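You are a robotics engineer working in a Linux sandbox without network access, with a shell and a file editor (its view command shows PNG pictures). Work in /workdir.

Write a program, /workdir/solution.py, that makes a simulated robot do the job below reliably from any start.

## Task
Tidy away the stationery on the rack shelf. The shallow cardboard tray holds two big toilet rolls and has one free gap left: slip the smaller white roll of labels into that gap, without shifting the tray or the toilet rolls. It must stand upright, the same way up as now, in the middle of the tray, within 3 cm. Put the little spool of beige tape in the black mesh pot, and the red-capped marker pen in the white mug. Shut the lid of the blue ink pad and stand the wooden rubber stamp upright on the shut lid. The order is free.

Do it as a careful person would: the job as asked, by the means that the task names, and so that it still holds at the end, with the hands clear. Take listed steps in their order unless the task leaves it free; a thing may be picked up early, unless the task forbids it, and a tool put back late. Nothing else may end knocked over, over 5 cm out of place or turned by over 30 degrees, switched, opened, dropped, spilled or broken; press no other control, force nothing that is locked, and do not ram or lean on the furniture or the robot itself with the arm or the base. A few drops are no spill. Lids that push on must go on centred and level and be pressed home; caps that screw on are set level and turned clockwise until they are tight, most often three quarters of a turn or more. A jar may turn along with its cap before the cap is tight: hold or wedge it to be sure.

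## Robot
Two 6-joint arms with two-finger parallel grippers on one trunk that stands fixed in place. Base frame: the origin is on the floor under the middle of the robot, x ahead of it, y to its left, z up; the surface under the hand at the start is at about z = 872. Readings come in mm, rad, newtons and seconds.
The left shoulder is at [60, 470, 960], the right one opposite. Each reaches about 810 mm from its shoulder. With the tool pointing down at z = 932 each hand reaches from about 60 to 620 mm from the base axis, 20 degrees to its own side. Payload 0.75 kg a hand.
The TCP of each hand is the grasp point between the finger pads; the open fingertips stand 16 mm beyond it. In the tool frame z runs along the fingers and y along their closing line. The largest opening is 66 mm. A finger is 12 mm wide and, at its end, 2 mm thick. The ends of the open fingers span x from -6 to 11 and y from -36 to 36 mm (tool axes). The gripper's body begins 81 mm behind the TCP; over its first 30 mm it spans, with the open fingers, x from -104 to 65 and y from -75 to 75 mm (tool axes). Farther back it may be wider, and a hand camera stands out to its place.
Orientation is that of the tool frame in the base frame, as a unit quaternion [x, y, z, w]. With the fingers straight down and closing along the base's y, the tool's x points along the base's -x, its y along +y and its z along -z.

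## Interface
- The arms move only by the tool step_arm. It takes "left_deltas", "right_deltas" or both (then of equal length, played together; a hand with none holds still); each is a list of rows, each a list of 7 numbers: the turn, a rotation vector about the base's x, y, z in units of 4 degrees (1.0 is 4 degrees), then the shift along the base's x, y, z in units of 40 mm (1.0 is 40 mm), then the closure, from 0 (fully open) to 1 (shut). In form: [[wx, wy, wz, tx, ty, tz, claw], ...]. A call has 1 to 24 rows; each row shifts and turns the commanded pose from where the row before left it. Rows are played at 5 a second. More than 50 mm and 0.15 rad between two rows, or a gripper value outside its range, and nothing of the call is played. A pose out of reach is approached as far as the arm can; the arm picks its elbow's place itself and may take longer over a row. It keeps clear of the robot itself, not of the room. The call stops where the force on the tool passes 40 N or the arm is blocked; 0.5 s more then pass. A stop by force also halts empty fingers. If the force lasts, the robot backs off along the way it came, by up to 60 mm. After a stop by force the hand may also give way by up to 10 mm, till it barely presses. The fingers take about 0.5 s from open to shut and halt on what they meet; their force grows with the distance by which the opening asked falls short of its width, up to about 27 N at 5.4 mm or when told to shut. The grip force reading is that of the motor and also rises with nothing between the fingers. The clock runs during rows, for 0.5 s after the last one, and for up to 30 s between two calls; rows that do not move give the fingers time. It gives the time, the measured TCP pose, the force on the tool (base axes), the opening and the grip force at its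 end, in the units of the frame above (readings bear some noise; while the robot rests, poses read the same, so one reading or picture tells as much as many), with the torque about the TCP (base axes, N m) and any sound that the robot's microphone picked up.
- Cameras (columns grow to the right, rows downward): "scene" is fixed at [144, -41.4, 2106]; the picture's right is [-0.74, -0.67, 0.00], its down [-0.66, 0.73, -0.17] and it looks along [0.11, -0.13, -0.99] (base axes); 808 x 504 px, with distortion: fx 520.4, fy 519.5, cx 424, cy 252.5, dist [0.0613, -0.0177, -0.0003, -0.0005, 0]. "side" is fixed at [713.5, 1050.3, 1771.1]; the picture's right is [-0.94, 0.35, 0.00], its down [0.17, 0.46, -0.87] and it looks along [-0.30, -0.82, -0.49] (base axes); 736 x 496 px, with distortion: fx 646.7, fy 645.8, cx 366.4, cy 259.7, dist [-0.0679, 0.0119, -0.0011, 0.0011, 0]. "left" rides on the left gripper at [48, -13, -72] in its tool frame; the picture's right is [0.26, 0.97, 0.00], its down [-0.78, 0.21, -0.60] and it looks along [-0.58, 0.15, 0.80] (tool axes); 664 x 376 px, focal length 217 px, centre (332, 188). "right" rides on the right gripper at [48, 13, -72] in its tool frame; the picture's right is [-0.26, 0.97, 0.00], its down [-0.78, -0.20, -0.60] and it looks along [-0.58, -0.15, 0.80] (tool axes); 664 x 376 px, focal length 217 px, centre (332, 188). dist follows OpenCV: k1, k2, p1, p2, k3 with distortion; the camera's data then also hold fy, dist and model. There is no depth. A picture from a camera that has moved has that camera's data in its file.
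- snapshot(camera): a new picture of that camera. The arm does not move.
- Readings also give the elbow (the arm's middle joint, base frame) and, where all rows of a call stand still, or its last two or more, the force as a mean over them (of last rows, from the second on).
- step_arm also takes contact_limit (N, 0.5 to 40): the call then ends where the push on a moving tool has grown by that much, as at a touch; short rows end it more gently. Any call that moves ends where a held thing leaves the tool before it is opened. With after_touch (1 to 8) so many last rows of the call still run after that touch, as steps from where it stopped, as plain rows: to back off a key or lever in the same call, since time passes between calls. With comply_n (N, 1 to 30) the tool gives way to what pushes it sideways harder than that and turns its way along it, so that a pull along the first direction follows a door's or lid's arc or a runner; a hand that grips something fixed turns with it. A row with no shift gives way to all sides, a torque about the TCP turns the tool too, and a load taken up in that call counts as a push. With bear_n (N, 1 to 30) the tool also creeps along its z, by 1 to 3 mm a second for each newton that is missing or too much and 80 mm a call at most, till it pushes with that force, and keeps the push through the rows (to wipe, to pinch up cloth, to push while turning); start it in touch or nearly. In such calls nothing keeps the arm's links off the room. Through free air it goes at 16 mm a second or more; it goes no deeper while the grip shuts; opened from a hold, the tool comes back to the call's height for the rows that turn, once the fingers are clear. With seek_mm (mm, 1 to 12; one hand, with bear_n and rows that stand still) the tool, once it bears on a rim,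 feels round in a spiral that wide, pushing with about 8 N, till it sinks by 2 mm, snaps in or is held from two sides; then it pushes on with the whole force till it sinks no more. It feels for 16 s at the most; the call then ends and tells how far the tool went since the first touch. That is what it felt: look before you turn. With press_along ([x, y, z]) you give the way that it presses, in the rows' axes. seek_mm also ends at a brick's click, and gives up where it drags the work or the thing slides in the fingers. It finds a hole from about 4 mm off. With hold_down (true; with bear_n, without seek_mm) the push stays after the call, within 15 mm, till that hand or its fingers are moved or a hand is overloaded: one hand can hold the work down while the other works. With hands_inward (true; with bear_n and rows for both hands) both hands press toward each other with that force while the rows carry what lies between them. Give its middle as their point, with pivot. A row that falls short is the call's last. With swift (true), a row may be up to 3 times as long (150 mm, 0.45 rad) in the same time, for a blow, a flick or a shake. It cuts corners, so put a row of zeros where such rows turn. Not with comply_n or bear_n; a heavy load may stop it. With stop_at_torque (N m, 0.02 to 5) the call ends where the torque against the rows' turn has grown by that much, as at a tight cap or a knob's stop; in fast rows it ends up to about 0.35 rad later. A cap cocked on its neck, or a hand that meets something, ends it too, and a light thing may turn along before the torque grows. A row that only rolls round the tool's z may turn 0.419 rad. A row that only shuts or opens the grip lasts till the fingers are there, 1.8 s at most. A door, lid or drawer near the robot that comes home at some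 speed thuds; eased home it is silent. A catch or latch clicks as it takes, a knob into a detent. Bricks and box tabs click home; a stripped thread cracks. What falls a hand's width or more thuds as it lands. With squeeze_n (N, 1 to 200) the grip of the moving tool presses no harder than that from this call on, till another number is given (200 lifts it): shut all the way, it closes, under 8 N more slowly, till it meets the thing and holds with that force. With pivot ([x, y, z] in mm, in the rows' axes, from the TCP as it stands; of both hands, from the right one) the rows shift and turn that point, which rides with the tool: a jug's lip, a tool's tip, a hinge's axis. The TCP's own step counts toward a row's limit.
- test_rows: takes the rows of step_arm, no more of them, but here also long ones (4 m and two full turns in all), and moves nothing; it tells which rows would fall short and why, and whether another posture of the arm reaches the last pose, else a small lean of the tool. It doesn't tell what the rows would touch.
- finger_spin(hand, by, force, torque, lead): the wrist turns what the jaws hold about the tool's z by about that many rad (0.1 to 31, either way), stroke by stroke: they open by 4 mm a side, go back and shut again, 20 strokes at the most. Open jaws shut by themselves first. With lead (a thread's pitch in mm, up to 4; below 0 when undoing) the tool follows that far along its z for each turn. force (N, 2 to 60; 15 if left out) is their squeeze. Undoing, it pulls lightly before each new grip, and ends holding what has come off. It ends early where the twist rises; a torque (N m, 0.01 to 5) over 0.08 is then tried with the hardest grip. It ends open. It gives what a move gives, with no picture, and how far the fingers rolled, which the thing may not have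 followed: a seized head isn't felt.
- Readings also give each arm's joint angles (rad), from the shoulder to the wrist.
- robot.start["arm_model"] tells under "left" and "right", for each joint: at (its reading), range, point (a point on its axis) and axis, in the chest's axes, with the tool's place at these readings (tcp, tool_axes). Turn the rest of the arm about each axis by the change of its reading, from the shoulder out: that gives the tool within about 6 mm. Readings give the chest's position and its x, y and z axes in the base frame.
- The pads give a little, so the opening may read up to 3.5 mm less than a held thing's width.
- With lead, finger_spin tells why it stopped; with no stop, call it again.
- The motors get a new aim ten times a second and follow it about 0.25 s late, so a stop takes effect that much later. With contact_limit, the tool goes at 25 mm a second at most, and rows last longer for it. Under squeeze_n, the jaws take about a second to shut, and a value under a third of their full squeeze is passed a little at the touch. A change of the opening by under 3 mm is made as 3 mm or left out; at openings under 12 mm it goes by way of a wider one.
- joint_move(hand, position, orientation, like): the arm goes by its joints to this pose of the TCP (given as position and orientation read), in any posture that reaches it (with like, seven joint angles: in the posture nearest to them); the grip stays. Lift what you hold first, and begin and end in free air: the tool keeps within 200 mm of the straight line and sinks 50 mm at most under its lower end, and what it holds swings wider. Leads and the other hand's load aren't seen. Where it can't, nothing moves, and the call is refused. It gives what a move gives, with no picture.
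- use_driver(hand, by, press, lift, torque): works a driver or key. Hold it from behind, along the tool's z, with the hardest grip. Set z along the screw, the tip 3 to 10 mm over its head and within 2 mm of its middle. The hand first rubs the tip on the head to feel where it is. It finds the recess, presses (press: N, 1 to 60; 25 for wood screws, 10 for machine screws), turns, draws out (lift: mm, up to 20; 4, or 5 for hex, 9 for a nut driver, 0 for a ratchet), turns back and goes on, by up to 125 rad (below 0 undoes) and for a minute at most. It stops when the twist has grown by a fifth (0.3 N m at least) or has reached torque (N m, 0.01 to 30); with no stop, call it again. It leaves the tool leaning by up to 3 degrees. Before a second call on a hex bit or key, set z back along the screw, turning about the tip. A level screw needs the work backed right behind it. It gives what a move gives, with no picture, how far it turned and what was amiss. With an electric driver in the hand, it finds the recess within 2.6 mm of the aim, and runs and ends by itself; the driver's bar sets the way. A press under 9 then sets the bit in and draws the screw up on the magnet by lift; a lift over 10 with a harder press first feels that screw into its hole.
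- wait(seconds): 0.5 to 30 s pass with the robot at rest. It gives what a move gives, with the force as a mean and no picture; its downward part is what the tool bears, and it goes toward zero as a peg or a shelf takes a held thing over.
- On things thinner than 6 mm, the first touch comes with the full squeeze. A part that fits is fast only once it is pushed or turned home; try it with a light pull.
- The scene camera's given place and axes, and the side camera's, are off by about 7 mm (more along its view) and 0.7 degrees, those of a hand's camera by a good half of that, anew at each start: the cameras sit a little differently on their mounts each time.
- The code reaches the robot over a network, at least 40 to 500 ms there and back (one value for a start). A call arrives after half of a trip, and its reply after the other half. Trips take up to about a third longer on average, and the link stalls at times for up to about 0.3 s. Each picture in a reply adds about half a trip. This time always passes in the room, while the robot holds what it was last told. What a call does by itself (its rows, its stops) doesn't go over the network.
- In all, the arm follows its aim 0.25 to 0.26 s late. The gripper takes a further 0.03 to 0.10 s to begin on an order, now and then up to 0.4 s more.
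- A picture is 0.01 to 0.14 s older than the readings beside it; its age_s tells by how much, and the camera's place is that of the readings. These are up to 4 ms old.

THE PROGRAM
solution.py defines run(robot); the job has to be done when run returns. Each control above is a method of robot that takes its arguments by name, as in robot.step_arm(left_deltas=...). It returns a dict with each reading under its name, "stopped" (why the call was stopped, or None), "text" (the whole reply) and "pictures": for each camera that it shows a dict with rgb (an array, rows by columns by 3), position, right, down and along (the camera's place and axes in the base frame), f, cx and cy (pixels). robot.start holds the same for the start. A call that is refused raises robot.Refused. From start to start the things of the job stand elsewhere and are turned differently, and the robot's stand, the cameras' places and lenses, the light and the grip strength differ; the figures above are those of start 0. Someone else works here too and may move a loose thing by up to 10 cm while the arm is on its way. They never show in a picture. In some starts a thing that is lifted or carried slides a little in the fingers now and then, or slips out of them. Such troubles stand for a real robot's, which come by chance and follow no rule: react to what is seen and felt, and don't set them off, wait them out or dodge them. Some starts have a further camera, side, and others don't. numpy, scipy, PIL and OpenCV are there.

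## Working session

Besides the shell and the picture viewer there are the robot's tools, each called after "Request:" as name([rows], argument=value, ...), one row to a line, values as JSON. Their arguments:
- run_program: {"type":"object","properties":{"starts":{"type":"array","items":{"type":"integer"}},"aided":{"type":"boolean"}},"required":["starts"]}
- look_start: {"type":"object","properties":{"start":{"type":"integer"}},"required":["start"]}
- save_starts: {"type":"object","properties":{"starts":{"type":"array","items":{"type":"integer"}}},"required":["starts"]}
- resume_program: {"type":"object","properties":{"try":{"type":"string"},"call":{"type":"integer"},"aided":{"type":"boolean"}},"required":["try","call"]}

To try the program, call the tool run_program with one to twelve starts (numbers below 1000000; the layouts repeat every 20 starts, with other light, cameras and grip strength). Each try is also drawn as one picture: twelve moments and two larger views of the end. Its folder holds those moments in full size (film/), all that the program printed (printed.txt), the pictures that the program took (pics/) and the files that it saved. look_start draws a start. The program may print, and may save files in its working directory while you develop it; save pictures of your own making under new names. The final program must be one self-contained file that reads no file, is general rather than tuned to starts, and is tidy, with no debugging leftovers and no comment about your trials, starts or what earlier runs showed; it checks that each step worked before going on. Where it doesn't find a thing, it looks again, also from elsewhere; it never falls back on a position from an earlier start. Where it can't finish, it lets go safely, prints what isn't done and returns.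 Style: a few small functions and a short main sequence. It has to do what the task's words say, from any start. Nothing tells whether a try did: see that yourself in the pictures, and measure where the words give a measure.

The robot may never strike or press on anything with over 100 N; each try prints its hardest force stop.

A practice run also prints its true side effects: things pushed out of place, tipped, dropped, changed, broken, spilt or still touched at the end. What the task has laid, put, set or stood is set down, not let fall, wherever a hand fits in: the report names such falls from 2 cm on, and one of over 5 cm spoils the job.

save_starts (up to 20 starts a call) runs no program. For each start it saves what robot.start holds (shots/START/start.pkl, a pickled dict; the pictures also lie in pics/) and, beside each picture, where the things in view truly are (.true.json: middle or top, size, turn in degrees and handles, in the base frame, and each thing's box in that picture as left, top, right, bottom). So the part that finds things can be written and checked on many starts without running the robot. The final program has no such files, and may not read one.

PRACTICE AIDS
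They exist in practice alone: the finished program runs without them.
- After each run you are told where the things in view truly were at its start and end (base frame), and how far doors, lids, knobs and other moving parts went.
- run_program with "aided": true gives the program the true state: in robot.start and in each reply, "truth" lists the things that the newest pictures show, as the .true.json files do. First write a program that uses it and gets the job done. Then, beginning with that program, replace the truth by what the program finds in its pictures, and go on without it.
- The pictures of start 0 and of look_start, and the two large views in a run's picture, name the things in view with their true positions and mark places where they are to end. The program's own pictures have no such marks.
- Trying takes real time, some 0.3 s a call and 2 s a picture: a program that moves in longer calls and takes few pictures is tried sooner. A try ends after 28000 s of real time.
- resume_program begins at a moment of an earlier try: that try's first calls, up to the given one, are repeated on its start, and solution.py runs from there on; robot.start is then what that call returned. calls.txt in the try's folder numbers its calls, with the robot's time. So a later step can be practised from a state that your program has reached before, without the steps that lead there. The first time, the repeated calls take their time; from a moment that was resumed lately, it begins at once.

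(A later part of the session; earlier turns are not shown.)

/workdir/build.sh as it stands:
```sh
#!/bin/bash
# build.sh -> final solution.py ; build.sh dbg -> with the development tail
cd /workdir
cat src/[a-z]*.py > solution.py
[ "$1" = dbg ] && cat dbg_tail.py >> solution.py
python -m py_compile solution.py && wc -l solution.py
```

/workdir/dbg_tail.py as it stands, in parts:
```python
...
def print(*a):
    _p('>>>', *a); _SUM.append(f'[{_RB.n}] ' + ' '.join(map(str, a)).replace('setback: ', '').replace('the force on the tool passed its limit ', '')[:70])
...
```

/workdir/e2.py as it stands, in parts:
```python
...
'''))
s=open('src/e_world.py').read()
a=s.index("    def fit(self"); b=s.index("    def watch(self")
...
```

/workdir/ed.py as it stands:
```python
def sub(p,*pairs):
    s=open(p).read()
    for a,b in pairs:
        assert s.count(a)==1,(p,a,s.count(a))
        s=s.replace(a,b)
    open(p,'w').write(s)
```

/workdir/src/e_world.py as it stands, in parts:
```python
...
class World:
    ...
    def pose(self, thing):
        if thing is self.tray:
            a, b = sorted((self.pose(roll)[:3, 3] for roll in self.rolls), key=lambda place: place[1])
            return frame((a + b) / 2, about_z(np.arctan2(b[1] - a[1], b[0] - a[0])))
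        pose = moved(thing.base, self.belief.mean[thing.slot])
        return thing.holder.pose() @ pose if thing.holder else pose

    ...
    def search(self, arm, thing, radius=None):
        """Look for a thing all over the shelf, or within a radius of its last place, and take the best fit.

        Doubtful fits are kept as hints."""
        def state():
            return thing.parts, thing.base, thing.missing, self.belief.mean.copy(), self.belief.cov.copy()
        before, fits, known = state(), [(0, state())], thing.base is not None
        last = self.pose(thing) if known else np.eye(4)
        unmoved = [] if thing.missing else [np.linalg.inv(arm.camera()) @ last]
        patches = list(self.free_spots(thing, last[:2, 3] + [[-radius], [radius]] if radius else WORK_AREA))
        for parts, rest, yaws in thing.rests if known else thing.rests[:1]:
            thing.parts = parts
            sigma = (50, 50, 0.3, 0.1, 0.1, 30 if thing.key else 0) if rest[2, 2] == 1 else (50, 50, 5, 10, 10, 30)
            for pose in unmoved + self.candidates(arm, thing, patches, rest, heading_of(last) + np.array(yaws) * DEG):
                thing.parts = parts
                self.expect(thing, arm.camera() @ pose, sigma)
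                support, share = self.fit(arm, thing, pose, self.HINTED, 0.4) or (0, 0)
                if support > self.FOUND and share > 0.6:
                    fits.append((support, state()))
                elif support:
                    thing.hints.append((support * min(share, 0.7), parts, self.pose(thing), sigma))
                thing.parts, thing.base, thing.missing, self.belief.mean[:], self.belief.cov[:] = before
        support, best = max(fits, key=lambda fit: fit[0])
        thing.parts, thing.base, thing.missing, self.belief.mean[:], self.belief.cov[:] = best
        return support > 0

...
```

```bash
cd /workdir && export OMP_NUM_THREADS=1 && python - <<'EOF'
from ed import sub
sub('src/e_world.py',('''                    fits.append((support, state()))
''','''                    fits.append((support - 0.1 * (min(rest[2, 2], self.pose(thing)[2, 2]) < 0.9999), state()))
'''),('''        Doubtful fits are kept as hints."""''','''        A tilted pose has to fit clearly better than an upright one. Doubtful fits are kept as hints."""'''))
EOF
./build.sh dbg; awk 'length>120' src/*.py; cat my/mode_drop.py
```

```text
1509 solution.py
def mode(rb):
    """lets go once of each thing at a random moment of its carry"""
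    import zlib
    rng = np.random.default_rng(zlib.crc32(rb.start['pictures']['right']['rgb'].tobytes()))
    budget = {}; play = Arm.play
    def dropping(s, rows, **k):
        if s.load and s.closure == 1:
            left = budget.setdefault(s.load.name, int(rng.uniform(4, 62)))
            if 0 < left <= len(rows):
                budget[s.load.name] = -1; name = s.load.name
                play(s, rows[:left], **k); print('DROP', name[:5], s.pose()[:3,3].round())
                rb.step_arm(**{s.side + '_deltas': 3 * [[0]*6 + [1 - (s.opening + 9) / 66]]})
                rb.step_arm(**{s.side + '_deltas': 3 * [[.0,0,0,0,0,.25] + [1 - (s.opening + 9) / 66]]})
                return play(s, 2 * [[0]*6 + [1]])
            budget[s.load.name] -= len(rows)
        play(s, rows, **k)
    Arm.play = dropping
    _run(rb)
```

```bash
cd /workdir && cp my/mode_drop.py my/mode.py
```

```text
(no output)
```

Request:
run_program(starts=[140,142,145,147,148,150,153,155], aided=true)

```text
start 140: the program ran to its end; ended at 3155 s after 700 calls; force stops 0; side effects: label roll tipped; label roll was dropped, not set down; stamp was dropped, not set down; label roll was let fall 11 cm into its place; picture: runs/054_start140/film.png
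truly, at the start (base frame, mm): label roll middle [287.0, -283.0, 898.0], turned -60.0 degrees; delivery tray top [448.0, -250.0, 876.0], turned -90.0 degrees; tape roll on its spool middle [309.0, -152.0, 893.0], turned 136.0 degrees; pen pot middle [549.0, -18.0, 921.0], turned -17.0 degrees; marker pen middle [361.0, -442.0, 881.0], turned -179.0 degrees; mug middle [416.0, -587.0, 919.0], turned -111.0 degrees; ink pad lid middle [334.0, 104.0, 916.0], turned to 100.2 degrees (shut 0.0, open 180.0); rubber stamp middle [279.0, -6.0, 911.0], turned 152.0 degrees; ink pad middle [383.0, 101.0, 879.0], turned 87.0 degrees; toilet roll middle [448.0, -160.0, 925.0], turned -90.0 degrees; toilet roll middle [448.0, -340.0, 925.0], turned -90.0 degrees; cardboard tray middle [448.0, -250.0, 887.0], turned -90.0 degrees; family pad pack middle [597.0, 285.0, 924.0], turned -93.0 degrees; day pad pack middle [638.0, -250.0, 914.0], turned -87.0 degrees
truly, at the end (base frame, mm): label roll middle [407.0, -247.0, 908.0], turned 109.0 degrees; delivery tray top [448.0, -250.0, 876.0], turned -90.0 degrees; tape roll on its spool middle [549.0, -12.0, 896.0], turned 154.0 degrees; pen pot middle [549.0, -18.0, 921.0], turned -17.0 degrees; marker pen middle [427.0, -588.0, 946.0], turned -71.0 degrees; mug middle [416.0, -587.0, 919.0], turned -111.0 degrees; ink pad lid middle [384.0, 101.0, 887.0], turned to -0.0 degrees (shut 0.0, open 180.0); rubber stamp middle [385.0, 103.0, 928.0], turned 88.0 degrees; ink pad middle [384.0, 101.0, 879.0], turned 87.0 degrees; toilet roll middle [448.0, -341.0, 925.0], turned -90.0 degrees; cardboard tray middle [448.0, -250.0, 887.0], turned -90.0 degrees; family pad pack middle [597.0, 285.0, 924.0], turned -93.0 degrees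; toilet roll middle [449.0, -159.0, 925.0], turned -90.0 degrees
truly, parts that move: ink pad lid turns from 0 (shut) to 180 (open) degrees: 100.2 at the start, -0 to 100.2 on the way, -0 at the end; bench scale tare button slides from 0 (shut) to 2 (open) mm: -0 at the start, -0 to -0 on the way, -0 at the end; scanner power switch turns from -10 (shut) to 10 (open) degrees: -10 at the start, -10 to -10 on the way, -10 at the end
l roll has slipped out of the fingers; [44] the label roll has to be taken again; [156] no clear view of the label roll; [233] no clear view of the label roll; [310] no clear view of the label roll; [385] not found: label roll; [402] DROP tape  [ 305. -143.  992.]; [405] the tape spool has slipped out of the fingers; [405] the tape spool has to be taken again; [497] DROP stamp [ 389.  111. 1024.]; [500] the stamp has slipped out of the fingers; [500] the stamp has to be taken again; [523] DROP marke [ 312. -437. 1053.]; [526] the marker pen has slipped out of the fingers; [526] the marker pen has to be taken again; [685] not found: label roll; [700] not done: the label roll is not in the gap | real 5511

start 142: the program ran to its end; ended at 5383 s after 1280 calls; force stops 0; side effects: stamp tipped; stamp is still touched; stamp was dropped, not set down; picture: runs/054_start142/film.png
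truly, at the start (base frame, mm): label roll middle [288.0, -322.0, 898.0], turned 85.0 degrees; delivery tray top [470.0, -296.0, 876.0], turned -90.0 degrees; tape roll on its spool middle [268.0, -213.0, 893.0], turned 137.0 degrees; pen pot middle [552.0, -27.0, 921.0], turned -157.0 degrees; marker pen middle [274.0, -516.0, 881.0], turned 87.0 degrees; mug middle [458.0, -516.0, 919.0], turned 174.0 degrees; ink pad lid middle [364.0, 80.0, 916.0], turned to 100.2 degrees (shut 0.0, open 180.0); rubber stamp middle [379.0, -5.0, 911.0], turned 173.0 degrees; ink pad middle [388.0, 122.0, 879.0], turned 150.0 degrees; toilet roll middle [470.0, -206.0, 925.0], turned -90.0 degrees; toilet roll middle [470.0, -386.0, 925.0], turned -90.0 degrees; cardboard tray middle [470.0, -296.0, 887.0], turned -90.0 degrees
truly, at the end (base frame, mm): label roll middle [455.0, -295.0, 902.0], turned 102.0 degrees; delivery tray top [470.0, -296.0, 876.0], turned -90.0 degrees; tape roll on its spool middle [543.0, -24.0, 896.0], turned 38.0 degrees; pen pot middle [552.0, -27.0, 921.0], turned -157.0 degrees; marker pen middle [474.0, -517.0, 946.0], turned 32.0 degrees; mug middle [458.0, -516.0, 919.0], turned 174.0 degrees; ink pad lid middle [388.0, 122.0, 887.0], turned to -0.0 degrees (shut 0.0, open 180.0); rubber stamp middle [129.0, 57.0, 855.0], turned -149.0 degrees; ink pad middle [388.0, 122.0, 879.0], turned 150.0 degrees; toilet roll middle [470.0, -386.0, 925.0], turned -90.0 degrees; cardboard tray middle [470.0, -296.0, 887.0], turned -90.0 degrees; toilet roll middle [470.0, -206.0, 925.0], turned -90.0 degrees
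truly, parts that move: ink pad lid turns from 0 (shut) to 180 (open) degrees: 100.2 at the start, -0 to 100.2 on the way, -0 at the end; bench scale tare button slides from 0 (shut) to 2 (open) mm: -0 at the start, -0 to -0 on the way, -0 at the end; scanner power switch turns from -10 (shut) to 10 (open) degrees: -10 at the start, -10 to -10 on the way, -10 at the end; soap pump slides from 0 (shut) to 13 (open) mm: -0 at the start, -0 to -0 on the way, -0 at the end
amp has slipped out of the fingers; [171] the stamp has to be taken again; [283] no clear view of the stamp; [366] no clear view of the stamp; [446] no clear view of the stamp; [528] no clear view of the stamp; [611] no clear view of the stamp; [688] no clear view of the stamp; [705] DROP marke [ 421. -492. 1114.]; [708] the marker pen has slipped out of the fingers; [708] the marker pen has to be taken again; [851] no clear view of the stamp; [903] no clear view of the stamp; [970] no clear view of the stamp; [1050] no clear view of the stamp; [1132] no clear view of the stamp; [1195] no clear view of the stamp; [1277] no clear view of the stamp; [1280] not done: the stamp is not on the lid | real 7844

start 145: the program ran to its end; ended at 4818 s after 1189 calls; force stops 0; side effects: label roll tipped; label roll was dropped, not set down; label roll was let fall 11 cm into its place; picture: runs/054_start145/film.png
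truly, at the start (base frame, mm): label roll middle [320.0, -336.0, 898.0], turned -107.0 degrees; delivery tray top [470.0, -289.0, 876.0], turned -90.0 degrees; tape roll on its spool middle [326.0, -239.0, 893.0], turned -180.0 degrees; pen pot middle [562.0, -16.0, 921.0], turned 169.0 degrees; marker pen middle [338.0, -511.0, 881.0], turned -5.0 degrees; mug middle [534.0, -562.0, 919.0], turned -22.0 degrees; ink pad lid middle [383.0, 26.0, 916.0], turned to 100.2 degrees (shut 0.0, open 180.0); rubber stamp middle [285.0, -150.0, 911.0], turned -88.0 degrees; ink pad middle [364.0, 71.0, 879.0], turned -158.0 degrees; toilet roll middle [470.0, -199.0, 925.0], turned -90.0 degrees; toilet roll middle [470.0, -379.0, 925.0], turned -90.0 degrees; cardboard tray middle [470.0, -289.0, 887.0], turned -90.0 degrees; day pad pack middle [660.0, -290.0, 914.0], turned -87.0 degrees
truly, at the end (base frame, mm): label roll middle [473.0, -289.0, 909.0], turned 92.0 degrees; tape roll on its spool middle [552.0, -20.0, 896.0], turned 97.0 degrees; pen pot middle [561.0, -17.0, 921.0], turned 170.0 degrees; marker pen middle [529.0, -539.0, 945.0], turned -133.0 degrees; mug middle [534.0, -562.0, 919.0], turned -22.0 degrees; ink pad lid middle [365.0, 74.0, 887.0], turned to -0.0 degrees (shut 0.0, open 180.0); rubber stamp middle [360.0, 74.0, 928.0], turned -111.0 degrees; ink pad middle [365.0, 74.0, 879.0], turned -158.0 degrees; toilet roll middle [470.0, -379.0, 925.0], turned -90.0 degrees; cardboard tray middle [470.0, -289.0, 887.0], turned -90.0 degrees; toilet roll middle [470.0, -199.0, 925.0], turned -90.0 degrees
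truly, parts that move: ink pad lid turns from 0 (shut) to 180 (open) degrees: 100.2 at the start, -0 to 100.2 on the way, -0 at the end; bench scale tare button slides from 0 (shut) to 2 (open) mm: -0 at the start, -0 to -0 on the way, -0 at the end; scanner power switch turns from -10 (shut) to 10 (open) degrees: -10 at the start, -10 to -10 on the way, -10 at the end
. -12. 964.]; [447] the tape spool has slipped out of the fingers; [447] the tape spool has to be taken again; [506] DROP stamp [368.  80. 997.]; [509] the stamp has slipped out of the fingers; [509] the stamp has to be taken again; [532] the stamp is not to be seen; [602] DROP marke [ 330. -503. 1121.]; [605] the marker pen has slipped out of the fingers; [605] the marker pen has to be taken again; [780] no clear view of the label roll; [903] no safe way to take the label roll; [1022] no clear view of the label roll; [1034] no safe way to take the label roll; [1046] the label roll is not to be seen; [1131] no safe way to take the label roll; [1189] not done: the label roll is not in the gap | real 7051

start 147: the program ran to its end; ended at 987 s after 386 calls; force stops 0; side effects: label roll was dropped, not set down; label roll was let fall 10 cm into its place; picture: runs/054_start147/film.png
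truly, at the start (base frame, mm): label roll middle [273.0, -349.0, 898.0], turned 161.0 degrees; delivery tray top [470.0, -320.0, 876.0], turned -90.0 degrees; tape roll on its spool middle [265.0, -257.0, 893.0], turned 32.0 degrees; pen pot middle [541.0, -103.0, 921.0], turned -80.0 degrees; marker pen middle [359.0, -388.0, 881.0], turned -94.0 degrees; mug middle [452.0, -538.0, 919.0], turned -176.0 degrees; ink pad lid middle [490.0, 91.0, 916.0], turned to 100.2 degrees (shut 0.0, open 180.0); rubber stamp middle [397.0, -76.0, 911.0], turned 51.0 degrees; ink pad middle [460.0, 52.0, 879.0], turned -37.0 degrees; toilet roll middle [470.0, -230.0, 925.0], turned -90.0 degrees; cardboard tray middle [470.0, -320.0, 887.0], turned -90.0 degrees; toilet roll middle [470.0, -410.0, 925.0], turned -90.0 degrees
truly, at the end (base frame, mm): label roll middle [452.0, -320.0, 902.0], turned -28.0 degrees; delivery tray top [470.0, -320.0, 876.0], turned -90.0 degrees; tape roll on its spool middle [409.0, -187.0, 918.0], turned 17.0 degrees; pen pot middle [542.0, -103.0, 921.0], turned -80.0 degrees; marker pen middle [470.0, -538.0, 946.0], turned 48.0 degrees; mug middle [452.0, -538.0, 919.0], turned -176.0 degrees; ink pad lid middle [460.0, 52.0, 887.0], turned to -0.0 degrees (shut 0.0, open 180.0); rubber stamp middle [459.0, 51.0, 928.0], turned -94.0 degrees; ink pad middle [460.0, 52.0, 879.0], turned -37.0 degrees; toilet roll middle [470.0, -410.0, 925.0], turned -90.0 degrees; cardboard tray middle [470.0, -320.0, 887.0], turned -90.0 degrees; toilet roll middle [471.0, -232.0, 925.0], turned -89.0 degrees
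truly, parts that move: ink pad lid turns from 0 (shut) to 180 (open) degrees: 100.2 at the start, -0 to 100.2 on the way, -0 at the end; bench scale tare button slides from 0 (shut) to 2 (open) mm: -0 at the start, -0 to -0 on the way, -0 at the end; scanner power switch turns from -10 (shut) to 10 (open) degrees: -10 at the start, -10 to -10 on the way, -10 at the end
to take the tape spool; [180] DROP stamp [ 406.    4. 1075.]; [183] the stamp has slipped out of the fingers; [183] the stamp has to be taken again; [204] the stamp is not to be seen; [231] the stamp has slipped out of the fingers; [231] the stamp has to be taken again; [307] DROP marke [ 402. -535. 1092.]; [310] the marker pen has slipped out of the fingers; [310] the marker pen has to be taken again; [363] no safe way to take the tape spool; [365] no safe way to take the tape spool; [367] no safe way to take the tape spool; [370] no safe way to take the tape spool; [372] no safe way to take the tape spool; [374] no safe way to take the tape spool; [386] not done: the tape is not in the pot | real 2163

start 148: the program ran to its end; ended at 3359 s after 469 calls; force stops 0; side effects: label roll tipped; label roll is still touched; tape roll is still touched; label roll was dropped, not set down; stamp was dropped, not set down; picture: runs/054_start148/film.png
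truly, at the start (base frame, mm): label roll middle [299.0, -302.0, 898.0], turned 140.0 degrees; delivery tray top [470.0, -280.0, 876.0], turned -90.0 degrees; tape roll on its spool middle [275.0, -158.0, 893.0], turned 0.0 degrees; pen pot middle [533.0, -31.0, 921.0], turned -104.0 degrees; marker pen middle [313.0, -517.0, 881.0], turned -25.0 degrees; mug middle [517.0, -576.0, 919.0], turned -149.0 degrees; ink pad lid middle [346.0, 115.0, 916.0], turned to 100.2 degrees (shut 0.0, open 180.0); rubber stamp middle [350.0, -85.0, 911.0], turned -78.0 degrees; ink pad middle [309.0, 147.0, 879.0], turned -131.0 degrees; toilet roll middle [470.0, -370.0, 925.0], turned -90.0 degrees; toilet roll middle [470.0, -190.0, 925.0], turned -90.0 degrees; cardboard tray middle [470.0, -280.0, 887.0], turned -90.0 degrees; day pad pack middle [660.0, -280.0, 914.0], turned -87.0 degrees; family pad pack middle [619.0, 255.0, 924.0], turned -93.0 degrees
truly, at the end (base frame, mm): label roll middle [187.0, -424.0, 899.0], turned 28.0 degrees; delivery tray top [470.0, -280.0, 876.0], turned -90.0 degrees; tape roll on its spool middle [184.0, -102.0, 838.0], turned -104.0 degrees; pen pot middle [533.0, -31.0, 921.0], turned -104.0 degrees; marker pen middle [533.0, -566.0, 946.0], turned -35.0 degrees; mug middle [517.0, -576.0, 919.0], turned -149.0 degrees; ink pad lid middle [308.0, 148.0, 887.0], turned to -0.0 degrees (shut 0.0, open 180.0); rubber stamp middle [308.0, 146.0, 928.0], turned 77.0 degrees; ink pad middle [308.0, 148.0, 879.0], turned -131.0 degrees; toilet roll middle [470.0, -370.0, 925.0], turned -90.0 degrees; cardboard tray middle [470.0, -280.0, 887.0], turned -90.0 degrees; toilet roll middle [470.0, -190.0, 925.0], turned -90.0 degrees
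truly, parts that move: ink pad lid turns from 0 (shut) to 180 (open) degrees: 100.2 at the start, -0 to 100.2 on the way, -0 at the end; bench scale tare button slides from 0 (shut) to 2 (open) mm: -0 at the start, -0 to -0 on the way, -0 at the end; black flask flip lid turns from 0 (shut) to 125 (open) degrees: 0.5 at the start, 0.5 to 0.5 on the way, 0.5 at the end; soap pump slides from 0 (shut) to 13 (open) mm: -0 at the start, -0 to -0 on the way, -0 at the end; scanner power switch turns from -10 (shut) to 10 (open) degrees: -10 at the start, -10 to -10 on the way, -10 at the end
05. -411. 1074.]; [61] the label roll has slipped out of the fingers; [61] the label roll has to be taken again; [104] not found: label roll; [122] DROP tape  [ 319.  -97. 1046.]; [125] the tape spool has slipped out of the fingers; [125] the tape spool has to be taken again; [169] not found: tape spool; [214] DROP stamp [ 366.  163. 1083.]; [217] the stamp has slipped out of the fingers; [217] the stamp has to be taken again; [282] DROP marke [ 445. -536. 1147.]; [285] the marker pen has slipped out of the fingers; [285] the marker pen has to be taken again; [414] not found: label roll; [457] not found: tape spool; [469] not done: the label roll is not in the gap; the tape is not in the pot | real 6415

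start 150: the program ran to its end; ended at 1197 s after 473 calls; force stops 10, the hardest at 47 N; side effects: label roll tipped; label roll was dropped, not set down; stamp was dropped, not set down; label roll was let fall 14 cm into its place; picture: runs/054_start150/film.png
truly, at the start (base frame, mm): label roll middle [285.0, -286.0, 898.0], turned 98.0 degrees; delivery tray top [470.0, -268.0, 876.0], turned -90.0 degrees; tape roll on its spool middle [347.0, -170.0, 893.0], turned -17.0 degrees; pen pot middle [561.0, -28.0, 921.0], turned -132.0 degrees; marker pen middle [366.0, -577.0, 881.0], turned 40.0 degrees; mug middle [555.0, -593.0, 919.0], turned -52.0 degrees; ink pad lid middle [400.0, 124.0, 916.0], turned to 100.2 degrees (shut 0.0, open 180.0); rubber stamp middle [273.0, -106.0, 911.0], turned 9.0 degrees; ink pad middle [423.0, 167.0, 879.0], turned 152.0 degrees; toilet roll middle [470.0, -178.0, 925.0], turned -90.0 degrees; toilet roll middle [470.0, -358.0, 925.0], turned -90.0 degrees; cardboard tray middle [470.0, -268.0, 887.0], turned -90.0 degrees; family pad pack middle [619.0, 267.0, 924.0], turned -93.0 degrees
truly, at the end (base frame, mm): label roll middle [259.0, -391.0, 904.0], turned -90.0 degrees; delivery tray top [470.0, -268.0, 876.0], turned -90.0 degrees; tape roll on its spool middle [573.0, -23.0, 902.0], turned 94.0 degrees; pen pot middle [561.0, -28.0, 921.0], turned -132.0 degrees; marker pen middle [545.0, -578.0, 946.0], turned -102.0 degrees; mug middle [555.0, -593.0, 919.0], turned -52.0 degrees; ink pad lid middle [424.0, 167.0, 887.0], turned to -0.0 degrees (shut 0.0, open 180.0); rubber stamp middle [426.0, 168.0, 928.0], turned -27.0 degrees; ink pad middle [424.0, 167.0,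 879.0], turned 152.0 degrees; toilet roll middle [470.0, -358.0, 925.0], turned -90.0 degrees; cardboard tray middle [470.0, -268.0, 887.0], turned -90.0 degrees; toilet roll middle [470.0, -178.0, 925.0], turned -90.0 degrees; family pad pack middle [619.0, 267.0, 924.0], turned -93.0 degrees
truly, parts that move: ink pad lid turns from 0 (shut) to 180 (open) degrees: 100.2 at the start, -0 to 100.2 on the way, -0 at the end; bench scale tare button slides from 0 (shut) to 2 (open) mm: -0 at the start, -0 to -0 on the way, -0 at the end; scanner power switch turns from -10 (shut) to 10 (open) degrees: -10 at the start, -10 to -10 on the way, -10 at the end
 fingers; [246] the stamp has to be taken again; [316] DROP marke [ 543. -580. 1066.]; [319] the marker pen has slipped out of the fingers; [319] the marker pen has to be taken again; [340] stopped in row 2 (right hand): at 47 N (the readings are from after th; [361] stopped in row 2 (right hand): at 43 N (the readings are from after th; [383] stopped in row 2 (right hand): at 40 N (the readings are from after th; [405] stopped in row 2 (right hand): at 40 N (the readings are from after th; [428] stopped in row 2 (right hand): at 41 N (the readings are from after th; [450] stopped in row 2 (right hand): at 44 N (the readings are from after th; [473] not done: the label roll is not in the gap | real 2046

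start 153: the program ran to its end; ended at 751 s after 312 calls; force stops 0; side effects: none; picture: runs/054_start153/film.png
truly, at the start (base frame, mm): label roll middle [363.0, -361.0, 898.0], turned -13.0 degrees; delivery tray top [514.0, -338.0, 876.0], turned -87.0 degrees; tape roll on its spool middle [307.0, -258.0, 893.0], turned 103.0 degrees; pen pot middle [582.0, -12.0, 921.0], turned 164.0 degrees; marker pen middle [301.0, -555.0, 881.0], turned 90.0 degrees; mug middle [502.0, -579.0, 919.0], turned -110.0 degrees; ink pad lid middle [401.0, 58.0, 916.0], turned to 100.2 degrees (shut 0.0, open 180.0); rubber stamp middle [350.0, -86.0, 911.0], turned 140.0 degrees; ink pad middle [439.0, 89.0, 879.0], turned 130.0 degrees; toilet roll middle [510.0, -248.0, 925.0], turned -87.0 degrees; toilet roll middle [518.0, -428.0, 925.0], turned -87.0 degrees; cardboard tray middle [514.0, -338.0, 887.0], turned -87.0 degrees
truly, at the end (base frame, mm): label roll middle [498.0, -339.0, 902.0], turned -38.0 degrees; tape roll on its spool middle [590.0, -24.0, 897.0], turned 71.0 degrees; pen pot middle [583.0, -17.0, 921.0], turned 164.0 degrees; marker pen middle [522.0, -549.0, 945.0], turned 39.0 degrees; mug middle [502.0, -579.0, 919.0], turned -110.0 degrees; ink pad lid middle [439.0, 91.0, 887.0], turned to -0.0 degrees (shut 0.0, open 180.0); rubber stamp middle [439.0, 87.0, 928.0], turned 129.0 degrees; ink pad middle [439.0, 91.0, 879.0], turned 130.0 degrees; toilet roll middle [518.0, -428.0, 925.0], turned -87.0 degrees; cardboard tray middle [514.0, -338.0, 887.0], turned -87.0 degrees; toilet roll middle [510.0, -248.0, 925.0], turned -87.0 degrees
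truly, parts that move: ink pad lid turns from 0 (shut) to 180 (open) degrees: 100.2 at the start, -0 to 100.2 on the way, -0 at the end; black flask flip lid turns from 0 (shut) to 125 (open) degrees: 0.5 at the start, 0.5 to 0.5 on the way, 0.5 at the end; bench scale tare button slides from 0 (shut) to 2 (open) mm: -0 at the start, -0 to -0 on the way, -0 at the end; soap pump slides from 0 (shut) to 13 (open) mm: -0 at the start, -0 to -0 on the way, -0 at the end; green flask flip lid turns from 0 (shut) to 125 (open) degrees: 0.6 at the start, 0.6 to 0.6 on the way, 0.6 at the end; green flask lock ring turns from 0 (shut) to 120 (open) degrees: 0 at the start, 0 to 0 on the way, 0 at the end; scanner power switch turns from -10 (shut) to 10 (open) degrees: -10 at the start, -10 to -10 on the way, -10 at the end
[38] DROP label [ 465. -353.  983.]; [41] the label roll has slipped out of the fingers; [41] the label roll has to be taken again; [112] DROP tape  [ 564.    6. 1076.]; [115] the tape spool has slipped out of the fingers; [115] the tape spool has to be taken again; [162] DROP stamp [ 377.  -53. 1061.]; [165] the stamp has slipped out of the fingers; [165] the stamp has to be taken again; [236] DROP marke [ 501. -577. 1113.]; [239] the marker pen has slipped out of the fingers; [239] the marker pen has to be taken again; [249] no safe way to take the marker pen; [312] all done | real 1389

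start 155: the program ran to its end; ended at 1586 s after 421 calls; force stops 0; side effects: stamp tipped; stamp is still touched; stamp was dropped, not set down; label roll was dropped, not set down; label roll was let fall 11 cm into its place; picture: runs/054_start155/film.png
truly, at the start (base frame, mm): label roll middle [342.0, -298.0, 898.0], turned 86.0 degrees; delivery tray top [470.0, -278.0, 876.0], turned -90.0 degrees; tape roll on its spool middle [256.0, -177.0, 893.0], turned 90.0 degrees; pen pot middle [539.0, -48.0, 921.0], turned -143.0 degrees; marker pen middle [307.0, -468.0, 881.0], turned 128.0 degrees; mug middle [571.0, -518.0, 919.0], turned -54.0 degrees; ink pad lid middle [379.0, 28.0, 916.0], turned to 100.2 degrees (shut 0.0, open 180.0); rubber stamp middle [342.0, -172.0, 911.0], turned 146.0 degrees; ink pad middle [359.0, 72.0, 879.0], turned -155.0 degrees; toilet roll middle [470.0, -188.0, 925.0], turned -90.0 degrees; toilet roll middle [470.0, -368.0, 925.0], turned -90.0 degrees; cardboard tray middle [470.0, -278.0, 887.0], turned -90.0 degrees; family pad pack middle [619.0, 257.0, 924.0], turned -93.0 degrees
truly, at the end (base frame, mm): label roll middle [453.0, -279.0, 902.0], turned -79.0 degrees; delivery tray top [470.0, -278.0, 876.0], turned -90.0 degrees; tape roll on its spool middle [542.0, -55.0, 896.0], turned 170.0 degrees; pen pot middle [539.0, -48.0, 921.0], turned -143.0 degrees; marker pen middle [554.0, -519.0, 944.0], turned 87.0 degrees; mug middle [571.0, -517.0, 919.0], turned -54.0 degrees; ink pad lid middle [358.0, 73.0, 887.0], turned to -0.0 degrees (shut 0.0, open 180.0); rubber stamp middle [155.0, 60.0, 848.0], turned 89.0 degrees; ink pad middle [358.0, 73.0, 879.0],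 turned -155.0 degrees; toilet roll middle [470.0, -368.0, 925.0], turned -90.0 degrees; cardboard tray middle [470.0, -278.0, 887.0], turned -90.0 degrees; toilet roll middle [470.0, -188.0, 925.0], turned -90.0 degrees; family pad pack middle [619.0, 257.0, 924.0], turned -93.0 degrees
truly, parts that move: ink pad lid turns from 0 (shut) to 180 (open) degrees: 100.2 at the start, -0 to 100.2 on the way, -0 at the end; bench scale tare button slides from 0 (shut) to 2 (open) mm: -0 at the start, -0 to -0 on the way, -0 at the end; scanner power switch turns from -10 (shut) to 10 (open) degrees: -10 at the start, -10 to -10 on the way, -10 at the end; black flask flip lid turns from 0 (shut) to 125 (open) degrees: 0.5 at the start, 0.5 to 0.5 on the way, 0.5 at the end; green flask flip lid turns from 0 (shut) to 125 (open) degrees: 0.6 at the start, 0.6 to 0.6 on the way, 0.6 at the end
roll has moved; [114] DROP tape  [ 358.  -63. 1046.]; [117] the tape spool has slipped out of the fingers; [117] the tape spool has to be taken again; [212] DROP stamp [ 281.  112. 1073.]; [215] the stamp has slipped out of the fingers; [215] the stamp has to be taken again; [292] not found: stamp; [312] DROP marke [ 544. -473. 1102.]; [315] the marker pen has slipped out of the fingers; [315] the marker pen has to be taken again; [378] no safe way to take the stamp; [385] no safe way to take the stamp; [391] no safe way to take the stamp; [397] no safe way to take the stamp; [404] no safe way to take the stamp; [412] no safe way to take the stamp; [421] not done: the stamp is not on the lid | real 3094
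```

```bash
cd /workdir && rm my/mode.py; grep -l "slipped out" runs/0{09,10,11,12,13,14,15,16,17,20,22,23,24,29,30,40,41,42,52,53}_*/printed.txt 2>/dev/null; head -5 runs/042_start247/calls.txt | cut -c1-250; cat > my/d13.py <<'EOF'
import pickle,sys,glob,numpy as np,os
for f in sys.argv[1:]:
    run=os.path.dirname(f)
    if not os.path.exists(run+'/log.pkl'): continue
    st,L=pickle.load(open(run+'/log.pkl','rb'))
    hist=[]
    for n,(kind,k,r) in enumerate(L,1):
        if kind!='step': continue
        side='left' if 'left_deltas' in k else 'right'; rows=k[side+'_deltas']
        if rows[-1][6]<1: hist=[]; continue
        hist.append((n,r['time'],np.round(r[side+'_position']).astype(int).tolist(),r[side+'_grip_width'],len(rows),(r['stopped'] or '')[:28]))
        if len(hist)>1 and hist[-1][3]<2.5<hist[-2][3]:
            print(run[5:],' | '.join(f"{n} t{t-hist[0][1]:.0f} {p} w{w} r{c} {s}" for n,t,p,w,c,s in hist))
EOF
python my/d13.py $(grep -l "slipped out" runs/0{09,10,11,12,13,14,15,16,17,20,22,23,24,29,30,40,41,42,52,53}_*/printed.txt 2>/dev/null) | cut -c1-600
```

```text
runs/009_start2/printed.txt
runs/009_start3/printed.txt
runs/010_start2/printed.txt
runs/010_start8/printed.txt
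runs/015_start8/printed.txt
runs/020_start14/printed.txt
runs/022_start0/printed.txt
runs/022_start17/printed.txt
runs/022_start18/printed.txt
runs/022_start2/printed.txt
runs/024_start100/printed.txt
runs/029_start207/printed.txt
runs/030_start210/printed.txt
runs/030_start211/printed.txt
runs/030_start219/printed.txt
runs/040_start221/printed.txt
runs/042_start240/printed.txt
runs/042_start242/printed.txt
runs/042_start244/printed.txt
runs/042_start247/printed.txt
runs/052_start251/printed.txt
1 2.3 s step_arm
2 2.4 s snapshot
3 18.9 s step_arm
4 19.0 s snapshot
5 27.5 s step_arm
009_start2 43 t0 [268, -406, 930] w23.8 r2  | 44 t2 [263, -407, 936] w23.1 r5  | 46 t4 [264, -408, 1006] w0.0 r7 stopped in row 4 (right hand
009_start2 1194 t0 [268, -537, 891] w15.6 r2  | 1195 t2 [268, -538, 905] w15.6 r5  | 1197 t6 [270, -539, 1013] w0.0 r7 stopped in row 7 (right hand
009_start3 77 t0 [274, -195, 918] w5.7 r2  | 78 t2 [272, -196, 930] w5.7 r5  | 80 t4 [270, -193, 1042] w5.7 r7  | 81 t8 [531, 18, 1032] w6.0 r17  | 83 t12 [534, 18, 1041] w6.0 r2  | 84 t14 [552, -50, 1076] w6.0 r7  | 85 t16 [549, -50, 1071] w6.0 r4  | 87 t18 [550, -51, 1040] w6.0 r5  | 88 t19 [550, -51, 1031] w6.0 r3  | 89 t20 [550, -50, 1033] w6.0 r2  | 91 t22 [549, -52, 1003] w6.0 r4  | 92 t23 [551, -52, 1000] w6.0 r2  | 94 t25 [550, -54, 971] w0.0 r4 stopped in row 4 (right hand
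010_start2 31 t0 [280, -348, 926] w24.1 r2  | 32 t2 [279, -348, 939] w24.1 r5  | 34 t5 [280, -348, 1054] w0.0 r7 stopped in row 7 (right hand
010_start8 111 t0 [276, -158, 922] w5.7 r2  | 112 t2 [274, -159, 933] w5.7 r5  | 114 t4 [274, -160, 1046] w5.7 r7  | 115 t8 [512, 39, 1039] w5.7 r14  | 117 t14 [512, 39, 1047] w5.7 r2  | 118 t16 [533, -27, 1080] w5.7 r8  | 119 t17 [532, -29, 1074] w5.7 r4  | 121 t19 [532, -31, 1042] w5.7 r5  | 122 t20 [532, -31, 1036] w5.7 r2  | 123 t21 [531, -31, 1046] w5.7 r2  | 124 t22 [532, -30, 1047] w5.7 r2  | 125 t25 [469, 37, 1078] w5.7 r8  | 127 t32 [502, 1, 1077] w0.0 r8 stopped in row 4 (right hand
015_start8 167 t0 [269, -494, 889] w15.5 r2  | 168 t2 [268, -494, 903] w16.8 r5  | 170 t4 [267, -493, 992] w0.0 r7 stopped in row 5 (right hand
020_start14 65 t0 [320, -167, 924] w5.5 r2  | 66 t2 [318, -168, 936] w5.5 r5  | 68 t4 [319, -168, 1049] w5.5 r7  | 69 t7 [501, 40, 1039] w5.7 r12  | 71 t13 [529, -23, 1076] w0.0 r7 stopped in row 7 (right hand
020_start14 157 t0 [346, -529, 889] w19.0 r2  | 158 t2 [344, -529, 902] w19.0 r5  | 160 t4 [345, -530, 999] w0.0 r7 stopped in row 6 (right hand
024_start100 170 t0 [317, -446, 890] w18.9 r2  | 171 t2 [316, -446, 905] w18.9 r5  | 173 t6 [318, -450, 999] w0.0 r7 stopped in row 6 (right hand
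029_start207 171 t0 [350, -436, 890] w18.3 r2  | 172 t2 [346, -435, 901] w18.3 r5  | 174 t5 [349, -438, 987] w0.0 r7 stopped in row 5 (right hand
040_start221 35 t0 [267, -299, 928] w24.1 r2  | 36 t2 [267, -298, 943] w24.1 r5  | 38 t5 [267, -300, 1054] w24.1 r7  | 39 t8 [308, -294, 1065] w0.0 r24 stopped in row 8 (right hand
052_start251 172 t0 [414, -520, 890] w15.6 r2  | 173 t2 [413, -520, 903] w16.0 r5  | 175 t5 [415, -521, 1024] w0.0 r11 stopped in row 7 (right hand
```

```bash
cd /workdir && ./build.sh && wc -l solution.py && awk 'length>120' solution.py | head && cp solution.py my/final_v32.py && python -m pyflakes solution.py 2>&1 | head; ls src; sed -n 1,200p solution.py
```

```text
1426 solution.py
1426 solution.py
python3.13: No module named pyflakes
a_shapes.py
b1_vision.py
b2_filter.py
c_arm_model.py
d_arm.py
e_world.py
f_handling.py
g_job.py
"""Tidy the stationery on the rack shelf.

Each thing is a small 3-D model whose outlines are fitted to the hand cameras' pictures. One Kalman
filter holds the places of the things and the errors of the arms, so moves are planned in true
coordinates. Lengths are in mm, poses are 4 x 4 matrices.
"""
from contextlib import suppress
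from dataclasses import dataclass
from itertools import product

import cv2
import numpy as np
from scipy.linalg import block_diag
from scipy.optimize import differential_evolution
from scipy.spatial import ConvexHull
from scipy.spatial.transform import Rotation

SHELF = 872.0
WORK_AREA = np.array([(160, -760), (735, 330)])
UP = np.array([0.0, 0.0, 1.0])
PADS = np.array([5.3, 0.0, 9.0])  # the middle between the finger pads, in the tool frame
DEG = np.pi / 180


# ---------------------------------------------------------------- geometry

def spin(vector):
    return cv2.Rodrigues(np.asarray(vector, float))[0]


def about_x(angle):
    return spin((angle, 0, 0))


def about_y(angle):
    return spin((0, angle, 0))


def about_z(angle):
    return spin((0, 0, angle))


def frame(position=(0, 0, 0), axes=np.eye(3)):
    pose = np.eye(4)
    pose[:3, :3], pose[:3, 3] = axes, position
    return pose


def placed(pose, points):
    return np.asarray(points, float) @ pose[:3, :3].T + pose[:3, 3]


def shifted(pose, shift):
    return frame(pose[:3, 3] + shift, pose[:3, :3])


def heading_of(pose):
    return np.arctan2(pose[1, 0], pose[0, 0])


def between(start, goal):
    """Shift and rotation vector that lead from one pose to the other."""
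    turn = Rotation.from_matrix(goal[:3, :3] @ start[:3, :3].T).as_rotvec()
    return np.r_[goal[:3, 3] - start[:3, 3], turn]


def apart(start, goal, lever):
    """How far apart two poses are, with a turn counted at the end of a lever."""
    return np.linalg.norm(between(start, goal) * (1, 1, 1, lever, lever, lever))


def moved(pose, twist):
    return frame(pose[:3, 3] + twist[:3], spin(twist[3:]) @ pose[:3, :3])


def unit(vector):
    return vector / (np.linalg.norm(vector, axis=-1, keepdims=True) + 1e-9)


def box(xs, ys, zs):
    """All combinations of the coordinates: the corners of a box, or a grid."""
    return np.array(list(product(xs, ys, zs)), float)


def lathe(*rings, count=40):
    """Corners of a round body given as (radius, height) rings."""
    angles = np.arange(count) * 2 * np.pi / count
    return np.array([(r * np.cos(a), r * np.sin(a), z) for r, z in rings for a in angles])


def disc(radius, top):
    return lathe((radius, top - 0.2), (radius, top))


def rod(radius, start, end):
    """Corners of a round rod that lies on the shelf along x."""
    return lathe((radius, start), (radius, end), count=20)[:, ::-1] + (0, 0, PEN_AXIS)


def skin(hulls, spacing):
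    """Points all over the surfaces of convex bodies."""
    weights = np.array([(i, j, 14 - i - j) for i in range(15) for j in range(15 - i)]) / 14
    points = np.vstack([*hulls, *((weights @ c[ConvexHull(c).simplices]).reshape(-1, 3) for c in hulls)])
    return points[np.unique(points // spacing, axis=0, return_index=True)[1]]


# ---------------------------------------------------------------- models

def tint(rgb):
    """Log brightness, yellowness and redness; their differences hardly depend on the light."""
    mix = np.float32([[0.13, 0.5, 1.0], [0.13, 0.5, -1.0], [0.13, -1.0, 0.0]])
    return np.log(np.asarray(rgb, np.float32) + 20) @ mix


STEEL, PAPER, GREY, BLACK = (110, 120, 127), (170, 173, 171), (94, 96, 93), (46, 47, 50)
CORE, CARD, WOOD, BEIGE = (45, 37, 27), (83, 69, 51), (120, 101, 80), (149, 140, 104)
RED, BLUE, INK, SHADED = (131, 61, 61), (27, 37, 73), (24, 25, 28), (130, 131, 129)
REDDISH, PEN_AXIS, ANY_YAW = 0.25, 8.75, range(0, 360, 15)
PEN_ENDS = frame((-23, 0, PEN_AXIS), about_y(90 * DEG)), frame((110.6, 0, PEN_AXIS), about_y(-90 * DEG))
SHUT, UPRIGHT, OPEN, FLAT = 0, 88, 100, 180


class Part:
    """A convex piece of a thing. A clear part hides nothing; an unlined one shows no outline of its own."""

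    def __init__(self, corners, colour, clear=False, lined=True):
        self.corners, self.tint, self.clear, self.lined = corners, tint(colour), clear, lined
        self.planes = np.unique(ConvexHull(corners).equations.round(4), axis=0)
        self.centre = corners.mean(0)
        self.reach = np.linalg.norm(corners - self.centre, axis=1).max()

    def depth(self, eye, rays):
        """How far along each ray the part is met; infinite for a miss."""
        depths, aim = np.full(len(rays), np.inf), self.centre - eye
        close = (rays @ aim) ** 2 > (aim @ aim - self.reach ** 2) * np.einsum('ij,ij->i', rays, rays)
        if close.any():
            slope = self.planes[:, :3] @ rays[close].T + 1e-9
            crossing = -(self.planes[:, :3] @ eye + self.planes[:, 3])[:, None] / slope
            near = np.where(slope < 0, crossing, 0).max(0)
            depths[close] = np.where(near < np.where(slope > 0, crossing, np.inf).min(0), near, np.inf)
        return depths


class Thing:
    """A rigid model with its origin on the shelf.

    `clarity` is the support that a picture of it usually gives. A thing that is not round has `yaws` to try,
    and its first part's colour at the height `key`. Once disturbed, it may have come to rest otherwise:
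    `upsets` lists the parts, pose and yaws for that. `solids` and `hollow` tell where a hand cannot go."""

    def __init__(self, name, parts, clarity=0.8, yaws=(0,), key=None, upsets=(), solids=None, hollow=None):
        self.name, self.parts, self.clarity, self.key = name, parts, clarity, key
        self.rests, self.solids, self.hollow = [(parts, np.eye(4), yaws), *upsets], solids, hollow
        self.base = self.slot = self.holder = None
        self.missing, self.handled, self.stowed = True, False, False
        self.hints, self.missed_at, self.tried = [], [], []

    def hulls(self):
        return [part.corners for part in self.solids or self.parts]

    def distance(self, points):
        """Distance of points, given in the thing's frame, from its material."""
        gaps = np.min([(p.planes[:, :3] @ points.T + p.planes[:, 3:]).max(0) for p in self.solids or self.parts], 0)
        if self.hollow:
            radius, floor = self.hollow
            gaps = np.maximum(gaps, np.minimum(radius - np.hypot(*points[:, :2].T), points[:, 2] - floor))
        return gaps


def toilet_roll():
    body = Part(lathe((56, 4), (56, 100), (55.4, 101.8)), PAPER)
    floor = Part(lathe((88, 0), (88, 4), count=12), CARD, lined=False)
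    return Thing('toilet roll', [body, Part(disc(20.3, 102), CORE), floor], 0.68, solids=[body])


def label_roll():
    parts = [Part(lathe((33.2, 0), (33.2, 51.8)), PAPER), Part(disc(11.6, 52), CORE)]
    return Thing('label roll', parts, 0.75, upsets=[(parts, frame(13.5 * UP, about_x(24 * DEG)), ANY_YAW[::2])])


def tape_spool():
    pin = Part(lathe((3.9, 0), (3.9, 42), count=12), PAPER)
    parts = [Part(lathe((25, 11), (25, 30.6)), BEIGE), Part(disc(12.9, 31), PAPER), pin]
    return Thing('tape spool', parts, 0.82, upsets=[(parts, frame((0, 14, 1.8), about_x(27.5 * DEG)), ANY_YAW)])


def pen_pot():
    foot, rim = Part(lathe((39.6, 0), (39.6, 9)), BLACK), Part(lathe((40.1, 91.5), (40.1, 98)), BLACK, clear=True)
    with_margin = Part(lathe((40, 0), (52, 70), (52, 98)), BLACK)
    return Thing('mesh pot', [foot, rim], 0.62, solids=[with_margin], hollow=(37.5, 5))


def mug():
    body = Part(lathe((35, 0), (38, 6), (39.4, 94.8)), PAPER)
    any_handle = Part(lathe((50, 20), (77, 45), (77, 70), (60, 86), count=16), PAPER)
    return Thing('mug', [body, Part(disc(35.7, 95), GREY)], 0.52, solids=[body, any_handle], hollow=(34.5, 10))


def mug_handle(yaw):
    loop = lathe((25.5, -7), (29, -3.5), (29, 3.5), (25.5, 7), count=20)
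```

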